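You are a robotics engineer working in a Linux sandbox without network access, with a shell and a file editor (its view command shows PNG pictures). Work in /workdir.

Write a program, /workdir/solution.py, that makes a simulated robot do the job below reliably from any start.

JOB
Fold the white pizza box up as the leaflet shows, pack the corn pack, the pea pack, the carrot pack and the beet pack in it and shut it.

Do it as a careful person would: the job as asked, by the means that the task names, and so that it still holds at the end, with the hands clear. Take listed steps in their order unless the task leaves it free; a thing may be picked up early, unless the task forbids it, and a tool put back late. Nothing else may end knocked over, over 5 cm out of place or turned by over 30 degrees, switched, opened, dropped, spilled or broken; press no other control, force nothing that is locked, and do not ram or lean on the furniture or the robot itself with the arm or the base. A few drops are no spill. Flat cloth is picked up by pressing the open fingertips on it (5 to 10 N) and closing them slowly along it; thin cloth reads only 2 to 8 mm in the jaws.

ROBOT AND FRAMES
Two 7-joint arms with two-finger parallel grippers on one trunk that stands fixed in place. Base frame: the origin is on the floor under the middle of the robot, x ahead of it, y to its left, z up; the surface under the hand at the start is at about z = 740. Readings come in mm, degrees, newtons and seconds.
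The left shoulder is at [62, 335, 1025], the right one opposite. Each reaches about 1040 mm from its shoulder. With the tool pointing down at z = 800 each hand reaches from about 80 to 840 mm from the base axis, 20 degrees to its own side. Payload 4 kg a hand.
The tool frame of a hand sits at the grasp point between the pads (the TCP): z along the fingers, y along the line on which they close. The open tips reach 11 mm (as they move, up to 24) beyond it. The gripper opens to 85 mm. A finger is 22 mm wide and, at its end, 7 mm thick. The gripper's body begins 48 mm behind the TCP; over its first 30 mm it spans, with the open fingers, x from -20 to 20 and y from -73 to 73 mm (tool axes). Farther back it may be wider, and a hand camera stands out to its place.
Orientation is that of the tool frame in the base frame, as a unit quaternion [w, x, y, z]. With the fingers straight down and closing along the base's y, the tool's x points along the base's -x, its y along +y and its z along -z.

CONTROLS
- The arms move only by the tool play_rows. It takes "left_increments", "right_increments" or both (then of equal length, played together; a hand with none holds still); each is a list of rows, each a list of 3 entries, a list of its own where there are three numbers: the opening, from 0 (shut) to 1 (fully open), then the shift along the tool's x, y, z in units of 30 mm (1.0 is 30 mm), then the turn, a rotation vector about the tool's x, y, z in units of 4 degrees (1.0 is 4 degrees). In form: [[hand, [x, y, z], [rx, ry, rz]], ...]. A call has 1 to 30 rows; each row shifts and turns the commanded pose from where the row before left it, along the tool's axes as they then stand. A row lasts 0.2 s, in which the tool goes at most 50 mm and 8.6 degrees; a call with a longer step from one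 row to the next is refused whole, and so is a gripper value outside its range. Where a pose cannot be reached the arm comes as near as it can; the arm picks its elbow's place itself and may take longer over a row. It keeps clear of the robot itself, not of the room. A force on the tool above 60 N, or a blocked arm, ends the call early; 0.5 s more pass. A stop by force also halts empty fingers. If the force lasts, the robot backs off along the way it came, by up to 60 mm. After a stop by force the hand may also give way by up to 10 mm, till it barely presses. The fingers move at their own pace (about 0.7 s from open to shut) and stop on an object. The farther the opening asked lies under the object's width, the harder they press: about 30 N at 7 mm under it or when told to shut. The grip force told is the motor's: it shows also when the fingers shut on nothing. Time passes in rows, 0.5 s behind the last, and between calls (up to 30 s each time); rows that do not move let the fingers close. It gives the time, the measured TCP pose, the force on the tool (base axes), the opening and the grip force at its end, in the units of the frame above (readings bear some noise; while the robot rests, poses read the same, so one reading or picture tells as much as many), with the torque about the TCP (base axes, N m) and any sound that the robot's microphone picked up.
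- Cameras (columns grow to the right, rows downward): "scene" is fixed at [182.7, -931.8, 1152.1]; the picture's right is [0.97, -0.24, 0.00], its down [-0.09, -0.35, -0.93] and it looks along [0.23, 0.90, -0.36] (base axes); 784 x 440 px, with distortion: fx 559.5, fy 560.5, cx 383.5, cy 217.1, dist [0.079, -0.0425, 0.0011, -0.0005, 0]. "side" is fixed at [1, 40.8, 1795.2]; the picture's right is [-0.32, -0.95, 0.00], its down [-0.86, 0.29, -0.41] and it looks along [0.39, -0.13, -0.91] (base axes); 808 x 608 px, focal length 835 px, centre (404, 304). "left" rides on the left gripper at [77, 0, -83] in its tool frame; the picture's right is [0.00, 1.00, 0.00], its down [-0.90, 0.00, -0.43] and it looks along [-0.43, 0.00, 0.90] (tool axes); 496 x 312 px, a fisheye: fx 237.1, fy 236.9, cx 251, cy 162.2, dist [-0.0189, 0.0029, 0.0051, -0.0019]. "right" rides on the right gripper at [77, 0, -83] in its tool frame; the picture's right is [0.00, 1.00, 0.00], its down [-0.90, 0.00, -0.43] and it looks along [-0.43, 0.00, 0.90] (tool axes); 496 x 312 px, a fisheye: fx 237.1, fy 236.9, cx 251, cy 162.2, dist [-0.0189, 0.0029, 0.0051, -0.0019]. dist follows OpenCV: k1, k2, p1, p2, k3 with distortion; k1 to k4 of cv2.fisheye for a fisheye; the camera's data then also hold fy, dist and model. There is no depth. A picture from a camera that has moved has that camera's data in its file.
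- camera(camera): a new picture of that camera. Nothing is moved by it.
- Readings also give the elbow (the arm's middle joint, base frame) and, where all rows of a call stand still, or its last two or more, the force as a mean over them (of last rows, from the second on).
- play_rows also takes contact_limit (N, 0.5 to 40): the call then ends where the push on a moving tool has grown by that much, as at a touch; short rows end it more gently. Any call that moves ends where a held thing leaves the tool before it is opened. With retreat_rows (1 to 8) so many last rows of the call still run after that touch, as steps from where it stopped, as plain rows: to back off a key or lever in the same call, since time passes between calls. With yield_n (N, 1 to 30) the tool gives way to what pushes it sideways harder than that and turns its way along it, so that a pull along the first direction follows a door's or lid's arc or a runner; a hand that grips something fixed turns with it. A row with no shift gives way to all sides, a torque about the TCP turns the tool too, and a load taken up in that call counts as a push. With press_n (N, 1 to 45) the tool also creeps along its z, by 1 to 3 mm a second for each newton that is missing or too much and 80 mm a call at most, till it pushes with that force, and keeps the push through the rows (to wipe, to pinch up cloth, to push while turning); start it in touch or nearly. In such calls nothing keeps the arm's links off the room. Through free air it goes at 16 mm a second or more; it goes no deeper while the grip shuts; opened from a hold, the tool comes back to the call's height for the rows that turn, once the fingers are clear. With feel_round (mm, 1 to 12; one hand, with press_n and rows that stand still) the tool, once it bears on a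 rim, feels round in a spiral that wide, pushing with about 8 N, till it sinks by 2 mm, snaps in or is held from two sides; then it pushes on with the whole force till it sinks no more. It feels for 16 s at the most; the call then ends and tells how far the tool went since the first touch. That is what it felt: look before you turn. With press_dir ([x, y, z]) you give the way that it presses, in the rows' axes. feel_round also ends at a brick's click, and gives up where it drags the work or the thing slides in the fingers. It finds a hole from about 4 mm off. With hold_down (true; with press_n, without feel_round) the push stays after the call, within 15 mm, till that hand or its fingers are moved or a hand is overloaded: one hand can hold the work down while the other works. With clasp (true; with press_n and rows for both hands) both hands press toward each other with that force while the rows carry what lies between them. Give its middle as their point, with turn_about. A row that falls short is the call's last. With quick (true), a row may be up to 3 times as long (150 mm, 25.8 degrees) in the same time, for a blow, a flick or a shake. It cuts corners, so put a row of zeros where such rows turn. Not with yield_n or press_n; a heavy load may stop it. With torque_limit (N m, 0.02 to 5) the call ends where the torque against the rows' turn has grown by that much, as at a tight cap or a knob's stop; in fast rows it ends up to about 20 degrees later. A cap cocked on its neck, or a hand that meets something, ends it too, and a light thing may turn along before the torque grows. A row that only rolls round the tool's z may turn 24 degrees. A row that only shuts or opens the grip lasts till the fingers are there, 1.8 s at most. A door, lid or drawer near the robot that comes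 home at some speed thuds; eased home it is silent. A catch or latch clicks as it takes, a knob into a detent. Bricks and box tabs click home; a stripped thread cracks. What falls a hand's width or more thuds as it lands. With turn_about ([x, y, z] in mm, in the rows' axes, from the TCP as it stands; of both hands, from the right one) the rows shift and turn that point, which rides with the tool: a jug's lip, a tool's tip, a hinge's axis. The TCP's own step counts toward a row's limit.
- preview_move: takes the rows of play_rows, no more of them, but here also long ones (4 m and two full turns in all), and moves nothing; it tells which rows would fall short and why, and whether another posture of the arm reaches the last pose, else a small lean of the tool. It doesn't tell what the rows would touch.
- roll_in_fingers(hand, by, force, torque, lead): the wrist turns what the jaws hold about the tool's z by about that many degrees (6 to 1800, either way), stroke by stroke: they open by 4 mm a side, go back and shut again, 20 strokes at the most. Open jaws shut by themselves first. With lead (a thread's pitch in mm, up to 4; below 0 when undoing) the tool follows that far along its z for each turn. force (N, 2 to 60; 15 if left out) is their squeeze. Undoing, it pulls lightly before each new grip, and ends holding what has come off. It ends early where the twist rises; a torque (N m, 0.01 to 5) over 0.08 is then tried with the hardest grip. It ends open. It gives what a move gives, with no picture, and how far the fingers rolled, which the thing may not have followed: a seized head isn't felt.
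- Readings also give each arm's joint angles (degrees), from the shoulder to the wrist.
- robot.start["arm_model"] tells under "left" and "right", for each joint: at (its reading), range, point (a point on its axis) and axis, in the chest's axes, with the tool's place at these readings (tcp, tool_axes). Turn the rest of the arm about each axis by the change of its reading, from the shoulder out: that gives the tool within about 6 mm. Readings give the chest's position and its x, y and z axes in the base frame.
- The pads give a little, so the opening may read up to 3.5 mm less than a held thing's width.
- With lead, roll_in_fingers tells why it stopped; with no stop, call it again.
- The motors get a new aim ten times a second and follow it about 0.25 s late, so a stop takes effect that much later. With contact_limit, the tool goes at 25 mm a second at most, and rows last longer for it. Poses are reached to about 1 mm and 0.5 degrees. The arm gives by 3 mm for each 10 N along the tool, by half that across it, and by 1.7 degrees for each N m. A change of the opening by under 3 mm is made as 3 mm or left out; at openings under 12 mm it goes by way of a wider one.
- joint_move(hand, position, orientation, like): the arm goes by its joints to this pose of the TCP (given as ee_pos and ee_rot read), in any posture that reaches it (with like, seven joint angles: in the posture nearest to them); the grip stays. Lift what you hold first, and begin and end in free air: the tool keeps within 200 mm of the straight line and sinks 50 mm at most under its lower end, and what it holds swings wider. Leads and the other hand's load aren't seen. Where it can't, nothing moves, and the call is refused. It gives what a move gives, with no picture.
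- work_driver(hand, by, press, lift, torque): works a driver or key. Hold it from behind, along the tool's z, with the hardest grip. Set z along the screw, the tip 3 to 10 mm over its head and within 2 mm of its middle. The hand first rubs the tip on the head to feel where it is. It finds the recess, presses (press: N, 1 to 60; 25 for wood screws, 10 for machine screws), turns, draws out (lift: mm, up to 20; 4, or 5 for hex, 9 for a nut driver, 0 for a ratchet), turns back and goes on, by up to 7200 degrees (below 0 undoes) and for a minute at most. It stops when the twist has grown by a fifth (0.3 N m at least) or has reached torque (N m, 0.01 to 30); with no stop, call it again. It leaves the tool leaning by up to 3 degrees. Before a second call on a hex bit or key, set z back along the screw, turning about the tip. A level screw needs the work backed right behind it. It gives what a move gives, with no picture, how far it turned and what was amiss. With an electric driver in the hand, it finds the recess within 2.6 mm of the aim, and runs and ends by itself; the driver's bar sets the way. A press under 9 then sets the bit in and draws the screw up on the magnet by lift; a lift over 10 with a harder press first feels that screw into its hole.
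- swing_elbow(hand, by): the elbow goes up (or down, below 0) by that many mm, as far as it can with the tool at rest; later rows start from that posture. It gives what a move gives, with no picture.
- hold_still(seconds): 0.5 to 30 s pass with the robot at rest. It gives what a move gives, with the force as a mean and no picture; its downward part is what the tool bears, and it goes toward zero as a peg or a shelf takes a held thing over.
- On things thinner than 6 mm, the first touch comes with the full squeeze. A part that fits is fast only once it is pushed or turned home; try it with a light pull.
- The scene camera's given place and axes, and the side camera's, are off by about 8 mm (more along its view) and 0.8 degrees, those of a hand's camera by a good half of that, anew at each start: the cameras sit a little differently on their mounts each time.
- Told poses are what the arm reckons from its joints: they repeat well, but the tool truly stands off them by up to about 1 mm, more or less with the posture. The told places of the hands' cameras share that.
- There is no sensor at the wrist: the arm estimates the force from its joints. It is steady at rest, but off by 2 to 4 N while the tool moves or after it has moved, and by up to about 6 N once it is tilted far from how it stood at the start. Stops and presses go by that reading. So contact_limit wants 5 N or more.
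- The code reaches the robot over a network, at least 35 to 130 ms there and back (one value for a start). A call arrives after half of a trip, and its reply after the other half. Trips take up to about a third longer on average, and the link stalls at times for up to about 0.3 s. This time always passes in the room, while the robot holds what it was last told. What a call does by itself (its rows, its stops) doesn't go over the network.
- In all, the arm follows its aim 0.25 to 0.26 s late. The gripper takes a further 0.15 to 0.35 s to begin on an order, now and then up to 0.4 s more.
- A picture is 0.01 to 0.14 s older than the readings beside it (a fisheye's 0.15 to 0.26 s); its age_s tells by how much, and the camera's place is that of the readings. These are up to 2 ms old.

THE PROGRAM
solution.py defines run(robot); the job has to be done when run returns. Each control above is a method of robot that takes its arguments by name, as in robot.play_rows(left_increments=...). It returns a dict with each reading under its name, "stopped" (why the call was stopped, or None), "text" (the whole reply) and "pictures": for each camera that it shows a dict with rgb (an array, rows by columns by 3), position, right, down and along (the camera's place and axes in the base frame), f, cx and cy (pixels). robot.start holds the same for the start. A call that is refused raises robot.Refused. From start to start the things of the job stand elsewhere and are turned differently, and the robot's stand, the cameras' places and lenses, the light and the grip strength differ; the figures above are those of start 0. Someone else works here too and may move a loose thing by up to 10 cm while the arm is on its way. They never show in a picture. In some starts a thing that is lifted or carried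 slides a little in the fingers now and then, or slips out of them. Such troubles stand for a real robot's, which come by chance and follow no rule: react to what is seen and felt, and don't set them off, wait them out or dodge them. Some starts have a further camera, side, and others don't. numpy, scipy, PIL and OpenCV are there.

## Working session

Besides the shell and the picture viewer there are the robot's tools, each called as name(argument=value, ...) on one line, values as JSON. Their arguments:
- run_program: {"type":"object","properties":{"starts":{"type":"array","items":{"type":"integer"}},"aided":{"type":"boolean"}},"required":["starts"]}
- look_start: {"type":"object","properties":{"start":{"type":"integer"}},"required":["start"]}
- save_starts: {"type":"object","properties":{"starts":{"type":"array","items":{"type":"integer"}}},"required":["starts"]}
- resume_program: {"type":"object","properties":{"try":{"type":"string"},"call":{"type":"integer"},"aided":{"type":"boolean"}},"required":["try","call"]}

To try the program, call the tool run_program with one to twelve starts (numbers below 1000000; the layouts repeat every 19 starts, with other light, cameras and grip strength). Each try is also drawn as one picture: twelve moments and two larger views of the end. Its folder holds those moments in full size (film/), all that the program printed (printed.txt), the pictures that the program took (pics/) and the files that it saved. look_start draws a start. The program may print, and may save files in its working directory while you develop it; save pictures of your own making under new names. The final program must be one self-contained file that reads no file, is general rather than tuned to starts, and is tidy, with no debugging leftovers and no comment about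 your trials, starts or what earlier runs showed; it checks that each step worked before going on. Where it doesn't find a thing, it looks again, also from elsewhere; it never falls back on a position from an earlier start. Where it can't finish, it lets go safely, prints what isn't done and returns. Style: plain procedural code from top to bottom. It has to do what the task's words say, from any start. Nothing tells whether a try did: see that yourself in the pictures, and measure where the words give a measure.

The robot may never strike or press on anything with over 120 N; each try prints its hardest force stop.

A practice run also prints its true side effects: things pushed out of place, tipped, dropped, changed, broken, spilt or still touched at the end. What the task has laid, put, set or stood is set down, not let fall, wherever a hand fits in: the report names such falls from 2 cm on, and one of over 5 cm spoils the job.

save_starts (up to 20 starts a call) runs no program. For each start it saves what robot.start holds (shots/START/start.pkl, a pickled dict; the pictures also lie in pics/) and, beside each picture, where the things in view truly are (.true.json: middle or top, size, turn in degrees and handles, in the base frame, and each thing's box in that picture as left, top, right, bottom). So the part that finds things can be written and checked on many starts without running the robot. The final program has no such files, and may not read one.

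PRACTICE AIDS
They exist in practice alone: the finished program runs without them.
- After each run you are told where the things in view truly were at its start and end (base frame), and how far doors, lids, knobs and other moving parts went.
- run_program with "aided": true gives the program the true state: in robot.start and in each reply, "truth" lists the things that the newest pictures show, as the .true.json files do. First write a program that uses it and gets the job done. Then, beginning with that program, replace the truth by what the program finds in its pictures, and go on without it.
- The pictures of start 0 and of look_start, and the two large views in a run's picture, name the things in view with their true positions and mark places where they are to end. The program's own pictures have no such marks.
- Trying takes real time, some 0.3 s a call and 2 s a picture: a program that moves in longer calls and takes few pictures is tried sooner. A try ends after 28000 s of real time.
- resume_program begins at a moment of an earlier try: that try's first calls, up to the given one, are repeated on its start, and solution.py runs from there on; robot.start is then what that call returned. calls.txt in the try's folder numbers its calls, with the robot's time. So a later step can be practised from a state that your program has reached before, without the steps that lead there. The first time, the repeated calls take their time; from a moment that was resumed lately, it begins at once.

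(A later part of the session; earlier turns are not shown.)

```bash
cd /workdir; cat dev/lib1.py; cat dev/steps.py; cat dev/e5.py
```

```text
import re
import numpy as np
import cv2
from scipy.spatial.transform import Rotation as Rot
np.set_printoptions(suppress=True, precision=1, linewidth=200)
S = {}
HANDS = ('left', 'right')
U, V, Z = np.eye(3)
import builtins
def print(*a):
    with open('log.txt', 'a') as f:
        builtins.print(*a, file=f)

def init(robot):
    S['robot'] = robot
    S['T'] = {}
    note(robot.start)
    S['cmd'] = {h: (*pose(h), min(85., max(0., robot.start[h + '_gripper_width']))) for h in HANDS}

def note(r):
    if 'left_ee_pos' in r:
        S['r'] = r
    for t in r.get('truth', []) or []:
        S['T'][t['name'].replace('white pizza box', 'box')] = t
    return r

def pose(h):
    w, x, y, z = S['r'][h + '_ee_rot']
    return np.array(S['r'][h + '_ee_pos'], float), Rot.from_quat([x, y, z, w]).as_matrix()

def force(h):
    return np.array(S['r'][h + '_ft_force'])

def unit(v):
    return np.array(v, float) / np.linalg.norm(v)

def frame(z, x):
    z = unit(z); x = np.array(x, float); x = unit(x - z * (x @ z))
    return np.column_stack([x, np.cross(z, x), z])

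def rot(axis, deg):
    return Rot.from_rotvec(unit(axis) * np.radians(deg)).as_matrix()

def cs(r, a):
    return r * np.cos(np.radians(a)), r * np.sin(np.radians(a))

def reach(w):
    return float(np.interp(w, [0, 10, 20, 30, 40, 50, 60, 70, 85], [24, 24.1, 24, 23.4, 22.5, 21, 18.9, 16.2, 11]))

def plan(h, way, step=45., turn=8.):
    p, R, w = S['cmd'][h]
    out = []
    for q, Q, x in way:
        x = w if x is None else x
        rv = Rot.from_matrix(R.T @ Q).as_rotvec()
        n = int(max(1, np.ceil(np.linalg.norm(q - p) / step), np.ceil(np.degrees(np.linalg.norm(rv)) / turn)))
        out += [(p + (q - p) * i / n, R @ Rot.from_rotvec(rv * i / n).as_matrix(), x) for i in range(1, n + 1)]
        p, R, w = q, Q, x
    return out

def play(plans, rest=0, **kw):
    n = max(map(len, plans.values())) + rest
    plans = {h: v + v[-1:] * (n - len(v)) for h, v in plans.items()}
    i = 0
    while i < n:
        rows = {}
        for h, v in plans.items():
            rows[h + '_increments'] = []
            for q, Q, w in v[i:i + 30]:
                p, R, _ = S['cmd'][h]
                d, rv = R.T @ (q - p), np.degrees(Rot.from_matrix(R.T @ Q).as_rotvec())
                k = 1 / max(1, np.linalg.norm(d) / 49, np.linalg.norm(rv) / 8.5)
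                rows[h + '_increments'].append([float(w / 85), (k * d / 30).tolist(), (k * rv / 4).tolist()])
                S['cmd'][h] = (p + k * (q - p), R @ Rot.from_rotvec(np.radians(k * rv)).as_matrix(), w)
        r = note(S['robot'].play_rows(**rows, **kw))
        m = re.search(r'(?im)^.*(sound|click|thud|crack).*$', r['text'])
        if m: print('  SOUND', m.group(0)[:150])
        if r['stopped']:
            print('  stopped:', r['stopped'][:110])
            was = dict(S['cmd'])
            for h in HANDS: S['cmd'][h] = (*pose(h), was[h][2])
            if 'left the tool' not in r['stopped']: break
            plans = {h: plans.get(h, [was[h]] * n) for h in HANDS}
            i += int(re.search(r'row (\d+)', r['stopped']).group(1)) - 1
        else:
            i += 30
    return r

def go(h, *way, step=45., turn=8., **kw):
    return play({h: plan(h, way, step, turn)}, **kw)

def grip(h, mm, **kw):
    return go(h, (*S['cmd'][h][:2], mm), **kw)

def look(cam):
    return note(S['robot'].camera(camera=cam))['pictures'][cam]

SHORT = {'box left side':'LS','box right side':'RS','box left front ear':'LF','box right front ear':'RF','box left back ear':'LB','box right back ear':'RB','box front wall':'FW','box wall top':'WT','box inner wall':'IW','box back wall':'BW','box lid':'LID','box left lid wing':'LW','box right lid wing':'RW','box lid flap':'FL'}
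def tru():
    T = {t['name'].replace('white pizza box', 'box'): t for t in S['r'].get('truth') or []}
    b = T.get('box'); now = {s: round(T[n]['now']) for n, s in SHORT.items() if n in T}
    if b: now['box'] = '%d,%d,%d/%d/%d' % (*b['centre'], b['yaw'], b['tilt'])
    old = S.setdefault('old', {})
    t = ' '.join('%s=%s' % (k, v) for k, v in now.items() if old.get(k, 0) != v)
    old.update(now)
    return t

def st(h, tag, q=False):
    B = S['box'][1]; f = lambda v: ','.join('%.1f' % x for x in v)
    print(tag, h[0], 'F', f(B.T @ force(h)), 'e', f(B.T @ (pose(h)[0] - S['cmd'][h][0])), 'w', S['r'][h + '_gripper_width'],
          np.array(S['r'][h + '_joint angles']).round().astype(int) if q else '', tru())

def box():
    b = S['T']['box']; c = np.array(b['centre']); c[2] = 740
    S['box'] = (c, rot(Z, b['yaw']))

def W(p, R, o=(0, 0, 24), w=None):
    c, B = S['box']
    R = B @ R
    return (c + B @ np.array(p, float) - R @ np.array(o, float), R, w)

def where(h, o):
    c, B = S['box']; p, R = pose(h)
    return B.T @ (p + R @ np.array(o, float) - c)

def tool(cam, lean_to=(1, 0, 0), lean=0):
    return rot(np.cross(Z, lean_to), lean) @ frame(-Z, cam)

CUT = {'right': -160., 'left': -245.}
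def azim(h, R):
    z = R[:, 2]; ax = np.cross(z, -Z)
    x = R[:, 0] if np.linalg.norm(ax) < 1e-6 else rot(ax, np.degrees(np.arccos(-z[2]))) @ R[:, 0]
    return (np.degrees(np.arctan2(x[1], x[0])) - CUT[h]) % 360 + CUT[h]

def route(h, tgt, top):
    p, R, _ = S['cmd'][h]; q, Q, w = tgt
    a0, a1 = azim(h, R), azim(h, Q)
    p1 = np.r_[p[:2], max(p[2], 740 + top)]; q1 = np.r_[q[:2], max(q[2], 740 + top)]
    way = [(p1, R, None)]
    n = int(abs(a1 - a0) // 80)
    for i in range(n):
        f = (i + 1) / (n + 1); a = np.radians(a0 + f * (a1 - a0))
        way.append((p1 + f * (q1 - p1), frame(-Z, [np.cos(a), np.sin(a), 0]), w))
    return plan(h, way + [(q1, Q, w), tgt])

def travel(top=120, **tgt):
    play({h: route(h, t, top) for h, t in tgt.items()}, rest=1)
    for h, t in tgt.items():
        if np.linalg.norm(pose(h)[0] - t[0]) > 5: st(h, 'SHORT', True); raise SystemError('short')
        sync(h)

def home():
    for h, y, like in (('right', -300, [5, 5, 0, 100, 0, 65, -5]), ('left', 150, [30, 10, 0, 95, 0, 70, -30])):
        p, R = pose(h)
        go(h, (np.r_[min(p[0], 450), p[1], 1080], R, None))
        note(S['robot'].joint_move(hand=h, position=[400, y, 1080], orientation=[0, 1, 0, 0], like=like))
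        S['cmd'][h] = (*pose(h), 85)

def hold(h, u, v, lean=25, push=40, top=120):
    d = -V if h == 'left' else V
    R = tool(V, d, lean); o = (11 if h == 'right' else -11, 0, 24)
    travel(top, **{h: W([u, v, 8], R, o, 0)})
    go(h, W([u, v, -4], R, o), step=6)
    press(h, -Z, push); st(h, 'hold', True)

def press(h, d, want):
    for _ in range(3):
        p, R, _ = S['cmd'][h]
        f = -force(h) @ d
        if abs(f - want) < .1 * want: break
        give = np.clip((p - pose(h)[0]) @ d / f, .3, .6) if f > 4 else .3
        go(h, (p + d * (want - f) * give, R, None), step=5)

def swing(h, tgt, like):
    x, y, z, w = Rot.from_matrix(tgt[1]).as_quat()
    r = note(S['robot'].joint_move(hand=h, position=tgt[0].tolist(), orientation=[w, x, y, z], like=like))
    S['cmd'][h] = (tgt[0], tgt[1], S['cmd'][h][2]); st(h, 'swing %s' % r['stopped'], True)

def bias(h, d):
    p, R, _ = S['cmd'][h]
    go(h, (p + S['box'][1] @ d, R, None))

def sync(h):
    S['cmd'][h] = (*pose(h), S['cmd'][h][2])

def wait(s):
    note(S['robot'].hold_still(seconds=s))

def pry(h, org, out, L, cam, push, more):
    """Returns at(r, z, tilt, w) after raising the flat flap's edge by 45 degrees."""
    def at(r, z, tilt, w=85):
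        R = tool(cam, out, tilt)
        return W(org + r * out + z * Z, R, (0, np.sign(R[:, 1] @ out) * w / 2, reach(w)), w)
    tip = lambda: where(h, (0, np.sign(tool(cam)[:, 1] @ out) * 42.5, reach(85))) - org
    for k in range(4):
        travel(120 if k == 0 else 70, **{h: at(L + 7, 10, 3)})
        go(h, at(L + 7, 4, 3), rest=2); sync(h); f0 = force(h)
        F = lambda: (force(h) - f0) @ S['box'][1] @ out
        r0 = L - .6 * push
        go(h, at(L + 7, -2, 3), at(r0, -2, 3), step=4)
        if F() < push - 1.5:
            r0 -= (push - F()) * .6
            go(h, at(r0, -2, 3), step=4)
        st(h, 'pre')
        arc = lambda *A: [at(*cs(r0 - more * min(1, a / 18), a), 3 + max(0, a - 18) / 3) for a in A]
        go(h, *arc(6, 12, 18), step=2); st(h, 'a18')
        go(h, *arc(24, 30, 36), step=2); st(h, 'a36')
        go(h, *arc(42, 48, 54), step=4); st(h, 'lifted')
        if F() > 3: return at
        box()
    raise SystemError('pry')

def crease(h, org, out, L, cam, peak, t=10):
    at = pry(h, org, out, L, cam, 12, 3)
    box(); r = L - 9
    go(h, at(*cs(r, 58), 15), at(*cs(r + 2, 66), 15), at(*cs(r + 2, 72), 15), step=8)
    grip(h, 24); st(h, 'closed')
    go(h, *[at(*cs(r, a), 20, 24) for a in np.linspace(120, peak, 5)], step=8, rest=2); st(h, 'over', True)
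    wait(t)
    go(h, *[at(*cs(r, a), 10, 24) for a in (130, 110, 90, 70)], at(18, 75, 10, 24), step=15); st(h, 'rel')

def ear(h, s, e, peak):
    R = tool(V)
    def at(a, z=None):
        c, n = cs(1, a)
        d = np.array([-s * n, e * c, 0])
        z = z or np.interp(a, [30, 90], [11, 22]); r = np.interp(a, [30, 90], [50, 44])
        return W(np.array([s * 84, e * 83, z]) + r * d + (1.4 + 7 * abs(c) + 11 * abs(n)) * np.array([s * c, e * n, 0]), R, w=0)
    travel(105, **{h: at(-30)})
    go(h, *[at(a) for a in np.linspace(-15, 45, 5)], step=12)
    go(h, *[at(a) for a in np.linspace(60, peak, 7)], step=12, rest=10)
    go(h, *[at(a) for a in np.linspace(peak, 75, 4)], at(75, 80), step=20); st(h, 'rel')

def square(h, s):
    R = tool(V)
    travel(105, **{h: W([s * 115, -30, 30], R, w=0)})
    go(h, W([s * 91, -30, 30], R), step=8, rest=3)
    go(h, W([s * 110, -30, 30], R), step=8); st(h, 'rel')

def front(h):
    at0 = pry(h, -141 * V, -V, 49, -U, 8, 3)
    go(h, *[at0(*cs(48, a), 10) for a in (45, 30)], at0(58, 12, 15), at0(56, 2, 20), step=12); st(h, 'rel')
    at = lambda x, z, t=20: at0(x - 54.3, z, t)
    box()
    go(h, at(86, 2), at(81, 19), at(72, 36), at(50, 61), step=10); st(h, 'half')
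    go(h, at(26, 74), at(0, 78), at(-14, 77), step=10, rest=10); st(h, 'up')
    go(h, at(0, 78), at(26, 74), at(50, 61), at(80, 60), at(85, 110, 5), step=20); st(h, 'rel')

def roll(h):
    def at(v, z, tilt, w=46):
        R = tool(-U, -V, tilt)
        return W([-50, v, z], R, (0, np.sign(R[:, 1] @ V) * w / 2, reach(w)), w)
    box()
    swing(h, at(-175, 130, 45), [15, 30, 0, 130, -85, 40, 60])
    go(h, at(-175, 66, 45), rest=3); go(h, at(-135, 66, 45), at(-100, 78, 45), at(-66, 79, 45), step=12); st(h, 'up')
    go(h, at(-56, 73, 45), at(-51.5, 62, 40), at(-51, 50, 35), step=5, turn=3)
    for k in ((-53.5, 39, 20, 37), (-60, 33, 8, 28), (-74, 28, 0, 18), (-78.3, 22, 0, 10)):
        go(h, at(*k), step=5, turn=3); st(h, 'roll%d' % k[1])

def seat():
    h = 'right'; R = tool(V, V, 22); o = (0, 0, 24)
    travel(100, right=W([62, -79, 70], R, o, 0)); st(h, 'above', True)
    go(h, W([62, -79, 54], R, o), step=6); st(h, 'touch')
    for f in (15, 25, 35):
        press(h, -Z, f); st(h, 'press'); print(where(h, o))
    grip('left', 0, rest=2); st('left', 'pinch')
    go(h, W([62, -79, 80], R, o)); st(h, 'off')
    grip('left', 40, rest=2); st('left', 'open')
    travel(right=W([0, 180, 130], tool(V), w=0))

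def carry(c, yaw):
    h = 'left'; R = tool(-U)
    box()
    travel(100, left=W([0, -83.3, 28], R, w=40)); grip(h, 0); st(h, 'gripped')
    S['box'] = (np.array([*c, 740.]), rot(Z, yaw))
    go(h, W([0, -83.3, 28], R), step=15, turn=3); st(h, 'moved')
    grip(h, 40); box()

def lid():
    travel(left=W([0, -130, 130], tool(V), w=85))
    hold('right', -15, 280, push=45); bias('right', 3 * U); box()
    crease('left', 76.7 * U + 208 * V, U, 39.3, V, 160)
    travel(right=W([0, 380, 130], tool(V), w=85))
    hold('left', 25, 178, push=45); bias('left', -3 * U); box()
    crease('right', -76.7 * U + 255 * V, -U, 39.3, V, 160)
    crease('right', -35 * U + 299.5 * V, V, 41.5, -U, 172)

def run(robot):
    init(robot); box(); home()
    hold('right', -12, 40, push=45); bias('right', 3 * U); box()
    crease('left', 81.5 * U - 30 * V, U, 50.2, V, 146)
    travel(right=W([0, 180, 130], tool(V), w=75))
    hold('left', 12, -35, push=45); bias('left', -3 * U); box()
    crease('right', -81.5 * U + 35 * V, -U, 50.2, V, 146)
    for s in (-1, 1):
        box(); ear('right', s, 1, 158)
    travel(left=W([0, -180, 130], tool(V), w=0))
    hold('right', 0, 35, push=30)
    for s in (-1, 1):
        box(); ear('left', s, -1, 158); square('left', s)
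    front('left')
    roll('left')
    seat()
    go('left', W([-50, -83, 120], tool(-U)))
    swing('left', W([0, -83, 130], tool(-U)), [45, 30, 0, 100, 0, 45, -50])
    look('left'); look('scene'); look('side')
```

```bash
cd /workdir; ls; ls runs; ls runs/026_start0 runs/026_start0/film runs/026_start0/pics; cat dev/cam.py dev/arm.py lg mont.py
```

```text
a.png
b.png
dev
lg
m_scene.png
m_side.png
mont.py
ortho.py
pics
runs
shots
solution.py
start0
tr.py
002_start0
003_start0
004_start14
005_start14
006_start14
007_start14
008_start14
009_start14
010_start14
011_start14
012_start14
013_start0
014_start0
015_start0
016_start0
017_start0
018_start0
019_start0
020_start0
021_start0
022_start0
023_start0
024_start0
025_start0
026_start0
runs/026_start0:
calls.txt
film
film.png
log.txt
pics
printed.txt
solution.py

runs/026_start0/film:
00_0s.png
01_23s.png
02_34s.png
03_58s.png
04_76s.png
05_93s.png
06_113s.png
07_127s.png
08_155s.png
09_187s.png
10_209s.png
11_224s.png

runs/026_start0/pics:
000_left.json
000_left.png
000_right.json
000_right.png
000_scene.json
000_scene.png
000_side.json
000_side.png
123_left.json
123_left.png
124_scene.json
124_scene.png
125_side.json
125_side.png
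import json, numpy as np, cv2
from PIL import Image
def load(f):
    c=json.load(open(f.replace('.png','.json'))); c={k:(np.array(v) if isinstance(v,list) else v) for k,v in c.items()}
    c['rgb']=np.array(Image.open(f).convert('RGB')); return c
def project(pic, pts):
    d=np.asarray(pts,float)-pic['position']
    x,y,z=d@pic['right'],d@pic['down'],d@pic['along']
    k=pic.get('dist')
    if pic.get('model')=='fisheye':
        r=np.hypot(x,y)+1e-9; t=np.arctan2(r,z)
        s=t*(1+k[0]*t**2+k[1]*t**4+k[2]*t**6+k[3]*t**8)/r
        a,b=x*s,y*s
    else:
        a,b=x/z,y/z
        if k is not None:
            r2=a*a+b*b; s=1+k[0]*r2+k[1]*r2**2+k[4]*r2**3
            a,b=a*s+2*k[2]*a*b+k[3]*(r2+2*a*a), b*s+k[2]*(r2+2*b*b)+2*k[3]*a*b
    return np.stack([pic['f']*a+pic['cx'],pic.get('fy',pic['f'])*b+pic['cy']],-1)
import pickle, numpy as np
from scipy.spatial.transform import Rotation as Rot
from scipy.optimize import least_squares
np.set_printoptions(suppress=True, precision=1, linewidth=200)
d=pickle.load(open('/workdir/shots/0/start.pkl','rb')); M=d['arm_model']; CH=np.array(d['chest position'])
def fk(h,q):
    m=M[h]; R=np.eye(3); t=np.zeros(3); pts=[]
    for a,p,q0,qi in zip(m['axis'],m['point'],m['at'],q):
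        p=np.array(p); pts.append(R@p+t+CH)
        Q=Rot.from_rotvec(np.array(a)*np.radians(qi-q0)).as_matrix()
        t=t+R@(p-Q@p); R=R@Q
    return R@m['tcp']+t+CH, R@np.array(m['tool_axes']).T, np.array(pts)
def ik(h,p,R,q0,j3=None):
    def f(q):
        a,B,_=fk(h,q)
        return np.r_[a-p,200*Rot.from_matrix(B@R.T).as_rotvec(), (q[2]-j3) if j3 is not None else 0.001*(q-q0)]
    r=np.array(M[h]['range']); s=least_squares(f,np.clip(q0,r[:,0]+1,r[:,1]-1),bounds=r.T)
    return s.x,np.abs(s.fun[:6]).max()
if __name__=='__main__':
    for s in range(19):
        d=pickle.load(open(f'/workdir/shots/{s}/start.pkl','rb'))
        print(s,*[(np.round(d[h+'_ee_pos']).astype(int).tolist(),np.round(d[h+'_joint angles']).astype(int).tolist()) for h in ('left','right')])
    def fr(a): a=np.radians(a); x=np.array([np.cos(a),np.sin(a),0]); z=np.array([0,0,-1.]); return np.column_stack([x,np.cross(z,x),z])
    for j3 in (-30,0,30):
        q,e=ik('left',[380,120,1000],fr(0),[30,30,0,90,0,60,0],j3); print('L',q,e,fk('left',q)[2][3])
        q,e=ik('right',[380,-300,1000],fr(0),[0,30,0,90,0,60,0],j3); print('R',q,e,fk('right',q)[2][3])
#!/bin/bash
cd /workdir/runs; cat $(ls -d * | tail -${1:-1} | head -1)/log.txt | cut -c1-260
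import sys
from PIL import Image
# usage: mont.py cols scale file[:l,t,r,b][@180] ...
cols=int(sys.argv[1]); sc=float(sys.argv[2]); ims=[]
for a in sys.argv[3:]:
    r=0
    if '@' in a: a,r=a.split('@')
    if ':' in a:
        a,c=a.split(':'); im=Image.open(a).convert('RGB').crop(tuple(map(int,c.split(','))))
    else: im=Image.open(a).convert('RGB')
    if r: im=im.rotate(int(r),expand=True)
    ims.append(im.resize((int(im.width*sc),int(im.height*sc)),Image.LANCZOS))
w=max(i.width for i in ims); h=max(i.height for i in ims)
W=Image.new('RGB',(w*cols,h*((len(ims)+cols-1)//cols)))
for k,i in enumerate(ims): W.paste(i,(w*(k%cols),h*(k//cols)))
W.save('/workdir/a.png')
```

View /workdir/runs/026_start0/film.png

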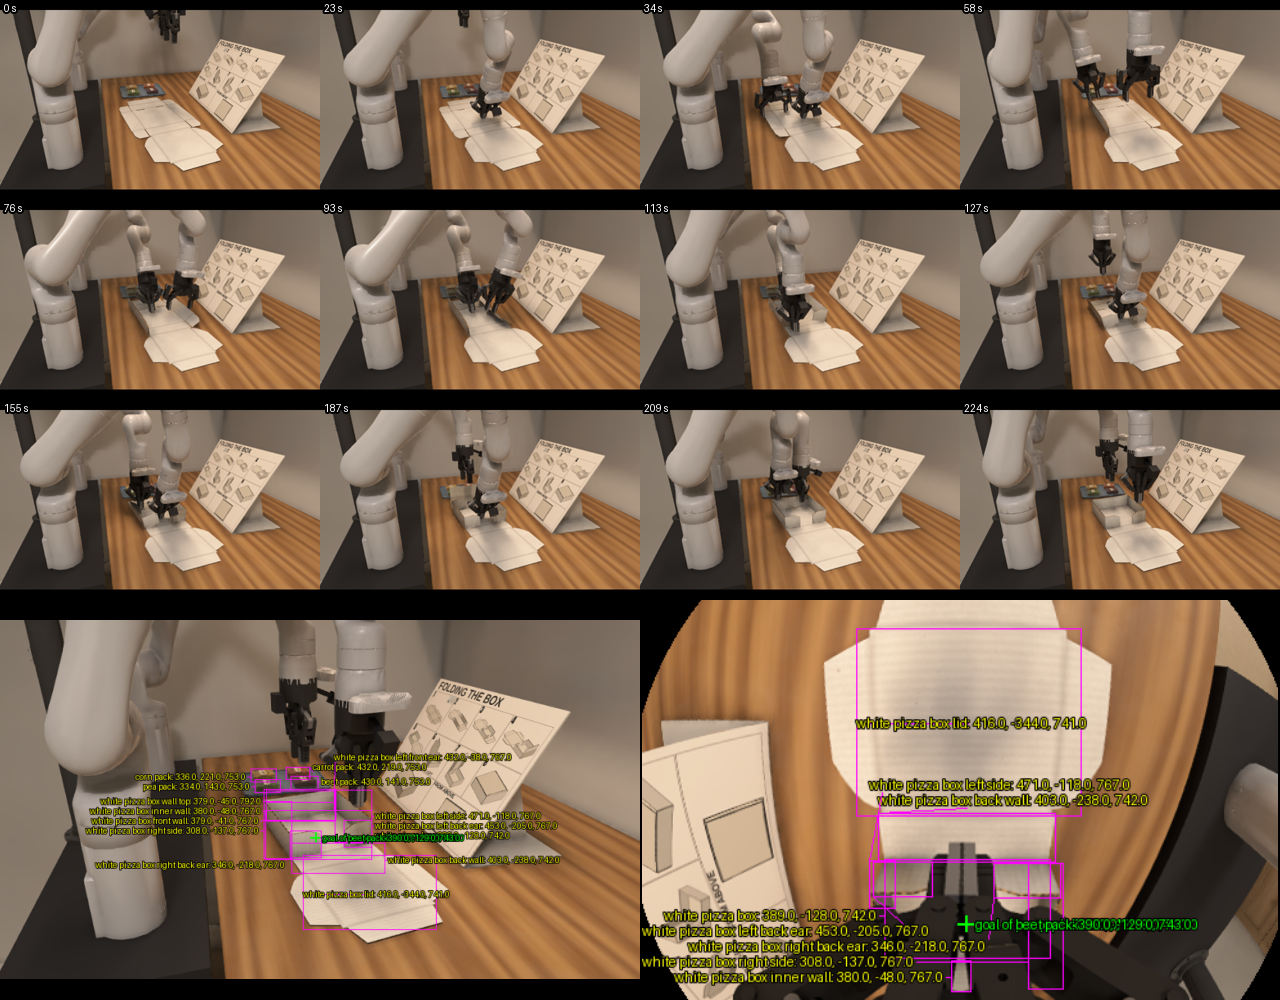

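View /workdir/start0/pics/000_side.png

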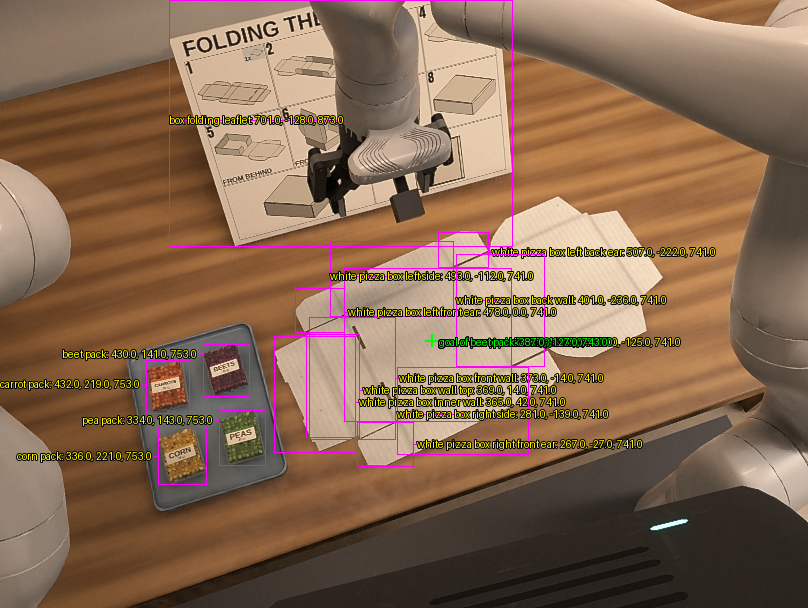

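```bash
cd /workdir; tail -12 runs/026_start0/calls.txt | cut -c1-200; cat runs/026_start0/log.txt | cut -c1-200; cat shots/0/pics/000_side.true.json | head -c 5000
```

```text
87 212.2 s play_rows
88 213.0 s play_rows
89 213.7 s play_rows
90 215.3 s play_rows
91 216.0 s play_rows
92 217.8 s play_rows
93 220.2 s play_rows
94 221.6 s play_rows
95 223.9 s joint_move
96 224.0 s camera
97 224.0 s camera
98 224.1 s camera
hold r F 3.8,3.4,44.7 e 0.0,0.2,18.4 w 0.0 [ -3  40 -11 123 -47  24 -44] box=387,-125,741/-173/0
pre l F 12.3,0.0,3.0 e 7.9,0.5,1.8 w 85.6  
a18 l F 14.7,0.1,-3.2 e 10.4,-0.4,-2.6 w 85.6  RS=11 box=388,-125,741/-173/0
a36 l F 15.2,-2.3,-0.1 e 10.0,-1.0,-1.2 w 85.6  RS=24 box=389,-124,741/-173/0
lifted l F 15.5,-3.9,5.9 e 10.5,-1.0,1.1 w 85.6  RS=38 box=390,-124,741/-173/0
closed l F 2.9,-0.3,2.9 e 0.5,-0.7,1.2 w 24.8  RS=116
over l F 6.7,-2.7,9.0 e 2.6,-0.1,4.1 w 25.3 [ 67  43  -1 100  34  37 -12] RS=140 RF=-11 RB=-11
rel l F -0.1,-1.2,0.8 e -1.1,0.1,-0.5 w 24.4  RS=84 RF=-1 RB=-1
hold l F 6.0,-15.2,45.9 e 0.7,0.4,24.0 w 0.0 [ 28  46 -24 113  16   4  26] box=388,-125,741/-173/0
pre r F -12.9,-0.0,0.2 e -6.7,0.1,1.3 w 85.6  box=388,-126,741/-173/0
a18 r F -12.9,0.7,-2.7 e -9.1,0.4,1.6 w 85.6  LS=17 box=388,-126,741/-174/0
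a36 r F -12.0,1.8,1.9 e -8.5,0.9,2.7 w 85.6  LS=32
lifted r F -12.9,2.3,7.0 e -8.7,0.8,3.8 w 85.6  LS=46
closed r F -3.2,0.9,4.4 e -1.8,-0.1,1.5 w 23.9  LS=116
over r F -8.2,1.2,9.5 e -3.5,0.3,4.7 w 23.9 [ 26  46   8  92 -12  62 -96] LS=139 LF=-9 LB=-9
rel r F -3.4,0.2,-0.9 e -0.4,0.3,0.6 w 23.7  LS=84 LF=-1 LB=-1 box=388,-127,741/-174/0
rel r F -2.4,0.3,0.4 e 0.3,0.6,0.2 w 0.0  LS=76 LB=86 box=389,-127,741/-174/0
rel r F -0.4,0.5,-0.8 e 1.0,0.2,0.6 w 0.0  RS=76 RB=88 box=389,-128,741/-174/0
hold r F 2.5,2.0,28.4 e -0.3,0.4,10.3 w 0.0 [-17  44 -32 125 -12  15 -80] box=389,-126,741/-174/0
rel l F -0.7,0.1,-1.4 e 0.3,-0.0,1.1 w 0.0  LS=77 LF=86 box=390,-126,741/-173/0
rel l F 1.4,-0.6,-1.1 e -0.4,-0.1,-0.5 w 0.0  LS=84 box=389,-126,741/-173/0
rel l F 0.2,0.2,-1.5 e -0.5,-0.4,0.7 w 0.0  RF=88 box=390,-126,741/-173/0
rel l F -0.0,-1.0,-0.5 e -0.8,-0.4,0.6 w 0.0  RS=84
pre l F -0.4,-9.1,5.6 e -0.4,-5.2,1.1 w 85.6  
a18 l F -1.7,-13.0,-1.0 e -0.1,-8.7,-2.6 w 85.6  FW=2 WT=5 IW=5 box=390,-127,741/-173/0
a36 l F 0.7,-13.8,2.0 e -0.2,-8.9,-1.4 w 85.6  FW=0 WT=14 IW=14
lifted l F -1.2,-14.7,8.7 e -0.1,-7.8,2.2 w 85.6  WT=12 IW=34
rel l F 0.1,0.4,-0.7 e -0.1,0.1,0.3 w 85.1  FW=1 WT=1 IW=13
half l F 0.7,-4.1,-2.2 e -0.1,-0.3,-0.4 w 85.1  FW=42 WT=7 IW=21
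up l F -1.5,-5.4,0.4 e -0.7,-0.8,-1.3 w 85.1  LF=93 RF=94 FW=91 WT=9 IW=22
rel l F 1.5,-1.3,-2.3 e -0.0,-0.3,-0.8 w 85.1  LF=86 RF=88 FW=47 WT=1 IW=14
swing None l F -1.0,-0.7,-2.6 e 0.2,-0.2,0.3 w 85.1 [  6  32   1 128 -81  45  61] 
up l F -0.8,-5.7,-1.9 e -0.3,-0.3,0.6 w 47.1  LS=83 LF=98 RF=99 FW=91 WT=12 IW=27
roll39 l F 2.2,-6.3,14.4 e -0.3,1.7,11.0 w 40.7  LS=84 LF=100 RF=103 WT=41 IW=63
roll33 l F 0.7,-5.4,5.4 e -0.2,0.9,3.3 w 29.2  LS=85 RS=86 LF=93 RF=94 WT=50 IW=82
roll28 l F -1.1,1.5,5.0 e -0.1,4.1,4.1 w 19.6  LS=86 LF=90 RF=90 FW=89 IW=104
roll22 l F 0.3,-3.8,10.8 e -0.3,1.8,6.0 w 14.0  LS=87 RS=87 FW=90 WT=55 IW=114
above r F -1.7,-0.5,2.2 e 0.0,0.0,0.0 w 0.0 [  4  30 -32 129 -16  17 -99] LS=88 RS=88 WT=56 IW=120 box=390,-128,741/-173/0
touch r F -0.1,0.6,7.3 e -0.8,-0.5,1.5 w 0.0  WT=57 box=390,-128,742/-173/0
press r F 0.9,1.9,15.1 e -0.8,-0.4,4.2 w 0.0  WT=59 IW=119
[ 61.1 -79.4  55.1]
  SOUND heard: click, click
press r F 2.0,2.6,23.5 e -1.0,0.1,7.7 w 0.0  LS=89 RS=89 WT=81 IW=100
[ 60.9 -78.9  52.8]
press r F 3.3,3.8,32.4 e -0.8,0.2,10.9 w 0.0  WT=85 IW=96
[ 61.  -78.9  52.2]
pinch l F -1.4,-1.3,1.5 e -0.2,0.4,0.0 w 9.7  WT=89 IW=91
off r F -0.6,-0.4,-1.4 e -0.5,-0.5,-0.5 w 0.0  
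open l F 0.2,-1.4,0.4 e -0.0,0.7,-0.5 w 40.5  FW=89 WT=88 box=389,-128,742/-173/0
swing None l F 0.5,-1.1,-0.5 e 0.2,-0.0,0.0 w 40.5 [ 50  33   1  90   0  57 -56] 
{"time_s": 0.0, "things": [{"name": "white pizza box", "centre": [387.0, -125.0, 741.0], "size": [163.0, 173.0, 3.0], "yaw": -173.0, "tilt": 0, "foot_top_z": [740.0, 743.0], "box": [344, 268, 511, 421]}, {"name": "corn pack", "centre": [336.0, 221.0, 753.0], "size": [47.0, 61.0, 18.0], "yaw": -88.0, "tilt": 0, "foot_top_z": [744.0, 762.0], "box": [158, 427, 206, 484]}, {"name": "white pizza box inside", "top": [387.0, -127.0, 743.0], "size": [136.0, 136.0], "yaw": -173.0}, {"name": "pea pack", "centre": [334.0, 143.0, 753.0], "size": [47.0, 61.0, 18.0], "yaw": -93.0, "tilt": 0, "foot_top_z": [744.0, 762.0], "box": [219, 410, 265, 465]}, {"name": "carrot pack", "centre": [432.0, 219.0, 753.0], "size": [47.0, 61.0, 18.0], "yaw": -95.0, "tilt": 0, "foot_top_z": [744.0, 762.0], "box": [146, 360, 189, 413]}, {"name": "beet pack", "centre": [430.0, 141.0, 753.0], "size": [47.0, 61.0, 18.0], "yaw": -89.0, "tilt": 0, "foot_top_z": [744.0, 762.0], "box": [203, 344, 249, 396]}, {"name": "white pizza box left side", "centre": [493.0, -112.0, 741.0], "moves": "turns", "axis": [0.13, -0.99, 0.0], "pivot": [468.0, -115.0, 741.0], "now": -0.0, "shut_open": [90.0, 0.0], "box": [330, 241, 453, 316]}, {"name": "white pizza box left front ear", "centre": [478.0, 0.0, 741.0], "handles": [[465.0, 21.0, 741.0]], "moves": "turns", "axis": [0.99, 0.13, 0.0], "pivot": [483.0, -29.0, 741.0], "now": -0.0, "shut_open": [90.0, 0.0], "box": [295, 288, 344, 332]}, {"name": "white pizza box front wall", "centre": [373.0, -14.0, 741.0], "moves": "turns", "axis": [0.99, 0.13, 0.0], "pivot": [376.0, -39.0, 741.0], "now": -0.0, "shut_open": [90.0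, 0.0], "box": [309, 317, 395, 439]}, {"name": "white pizza box wall top", "centre": [369.0, 14.0, 741.0], "moves": "turns", "axis": [0.99, 0.13, 0.0], "pivot": [369.0, 10.0, 741.0], "now": -0.0, "shut_open": [90.0, 0.0], "box": [306, 334, 359, 437]}, {"name": "box folding leaflet", "centre": [701.0, -128.0, 873.0], "size": [420.0, 193.0, 265.0], "yaw": -91.0, "tilt": 0, "foot_top_z": [740.0, 1005.0], "box": [169, 0, 512, 246]}, {"name": "white pizza box left back ear", "centre": [507.0, -222.0, 741.0], "handles": [[499.0, -244.0, 741.0]], "moves": "turns", "axis": [-0.99, -0.13, 0.0], "pivot": [504.0, -194.0, 741.0], "now": 0.0, "shut_open": [90.0, 0.0], "box": [438, 232, 488, 267]}, {"name": "white pizza box back wall", "centre": [401.0, -236.0, 741.0], "moves": "turns", "axis": [-0.99, -0.13, 0.0], "pivot": [398.0, -211.0, 741.0], "now": -0.0, "shut_open": [90.0, 0.0], "box": [456, 254, 544, 366]}, {"name": "white pizza box inner wall", "centre": [365.0, 42.0, 741.0], "handles": [[363.0, 58.0, 741.0]], "moves": "turns", "axis": [0.99, 0.13, 0.0], "pivot": [369.0, 17.0, 741.0], "now": 0.0, "shut_open": [90.0, 0.0], "box": [274, 336, 355, 452]}, {"name": "white pizza box right side", "centre": [281.0, -139.0, 741.0], "moves": "turns", "axis": [-0.13, 0.99, 0.0], "pivot": [306.0, -136.0, 741.0], "now": -0.0, "shut_open": [90.0, 0.0], "box": [397, 367, 528, 454]}, {"name": "white pizza box right front ear", "centre": [267.0, -27.0, 741.0], "handles": [[268.0, -4.0, 741.0]], "moves": "turns", "axis": [0.99, 0.13, 0.0], "pivot": [270.0, -56.0, 741.0], "now": -0.0, "shut_open": [90.0, 0.0], "box": [357, 422, 413, 466]}]}
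```

```bash
cd /workdir; ls runs/002_start0/pics runs/003_start0/pics pics; cat ortho.py
```

```text
pics:

runs/002_start0/pics:
000_left.json
000_left.png
000_right.json
000_right.png
000_scene.json
000_scene.png
000_side.json
000_side.png
002_right.json
002_right.png
004_right.json
004_right.png
006_right.json
006_right.png
009_right.json
009_right.png
010_scene.json
010_scene.png
013_right.json
013_right.png
016_right.json
016_right.png
017_scene.json
017_scene.png
018_side.json
018_side.png
021_scene.json
021_scene.png
022_right.json
022_right.png
024_scene.json
024_scene.png
026_scene.json
026_scene.png
028_scene.json
028_scene.png

runs/003_start0/pics:
000_left.json
000_left.png
000_right.json
000_right.png
000_scene.json
000_scene.png
000_side.json
000_side.png
005_scene.json
005_scene.png
022_scene.json
022_scene.png
026_scene.json
026_scene.png
import sys; sys.path.insert(0,'dev')
from cam import *
a=np.radians(-172.7); R=np.array([[np.cos(a),-np.sin(a),0],[np.sin(a),np.cos(a),0],[0,0,1]]); c=np.array([387,-125.2,743])
s=3
vs=np.arange(-210,360,1/s); us=np.arange(-145,145,1/s)
V,U=np.meshgrid(vs,us)
P=np.stack([U,V,0*U],-1)@R.T+c
out=np.zeros(U.shape+(3,),np.uint8)
for f,lo,hi in (('004',-300,-30),('006',-30,110),('009',110,400)):
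    p=load(f'runs/002_start0/pics/{f}_right.png'); m=project(p,P).astype(np.float32)
    o=cv2.remap(p['rgb'],m[...,0],m[...,1],cv2.INTER_CUBIC); k=(V>=lo)&(V<hi); out[k]=o[k]
for v in range(-200,360,20):
    x=int((v+210)*s); cv2.line(out,(x,0),(x,8),(0,0,255),1); cv2.putText(out,str(v),(x-15,22),0,.4,(0,0,255))
    for u in range(-140,145,20): cv2.circle(out,(x,int((u+145)*s)),1,(255,0,0),-1)
for u in range(-140,145,20): cv2.putText(out,str(u),(0,int((u+145)*s)+4),0,.4,(0,0,255))
Image.fromarray(out).save('a.png')
```

```bash
cd /workdir; python3 mont.py 2 1.6 runs/002_start0/pics/013_right.png runs/002_start0/pics/016_right.png runs/002_start0/pics/018_side.png:150,0,530,260 runs/002_start0/pics/017_scene.png:430,50,740,320
```

```text
(no output)
```

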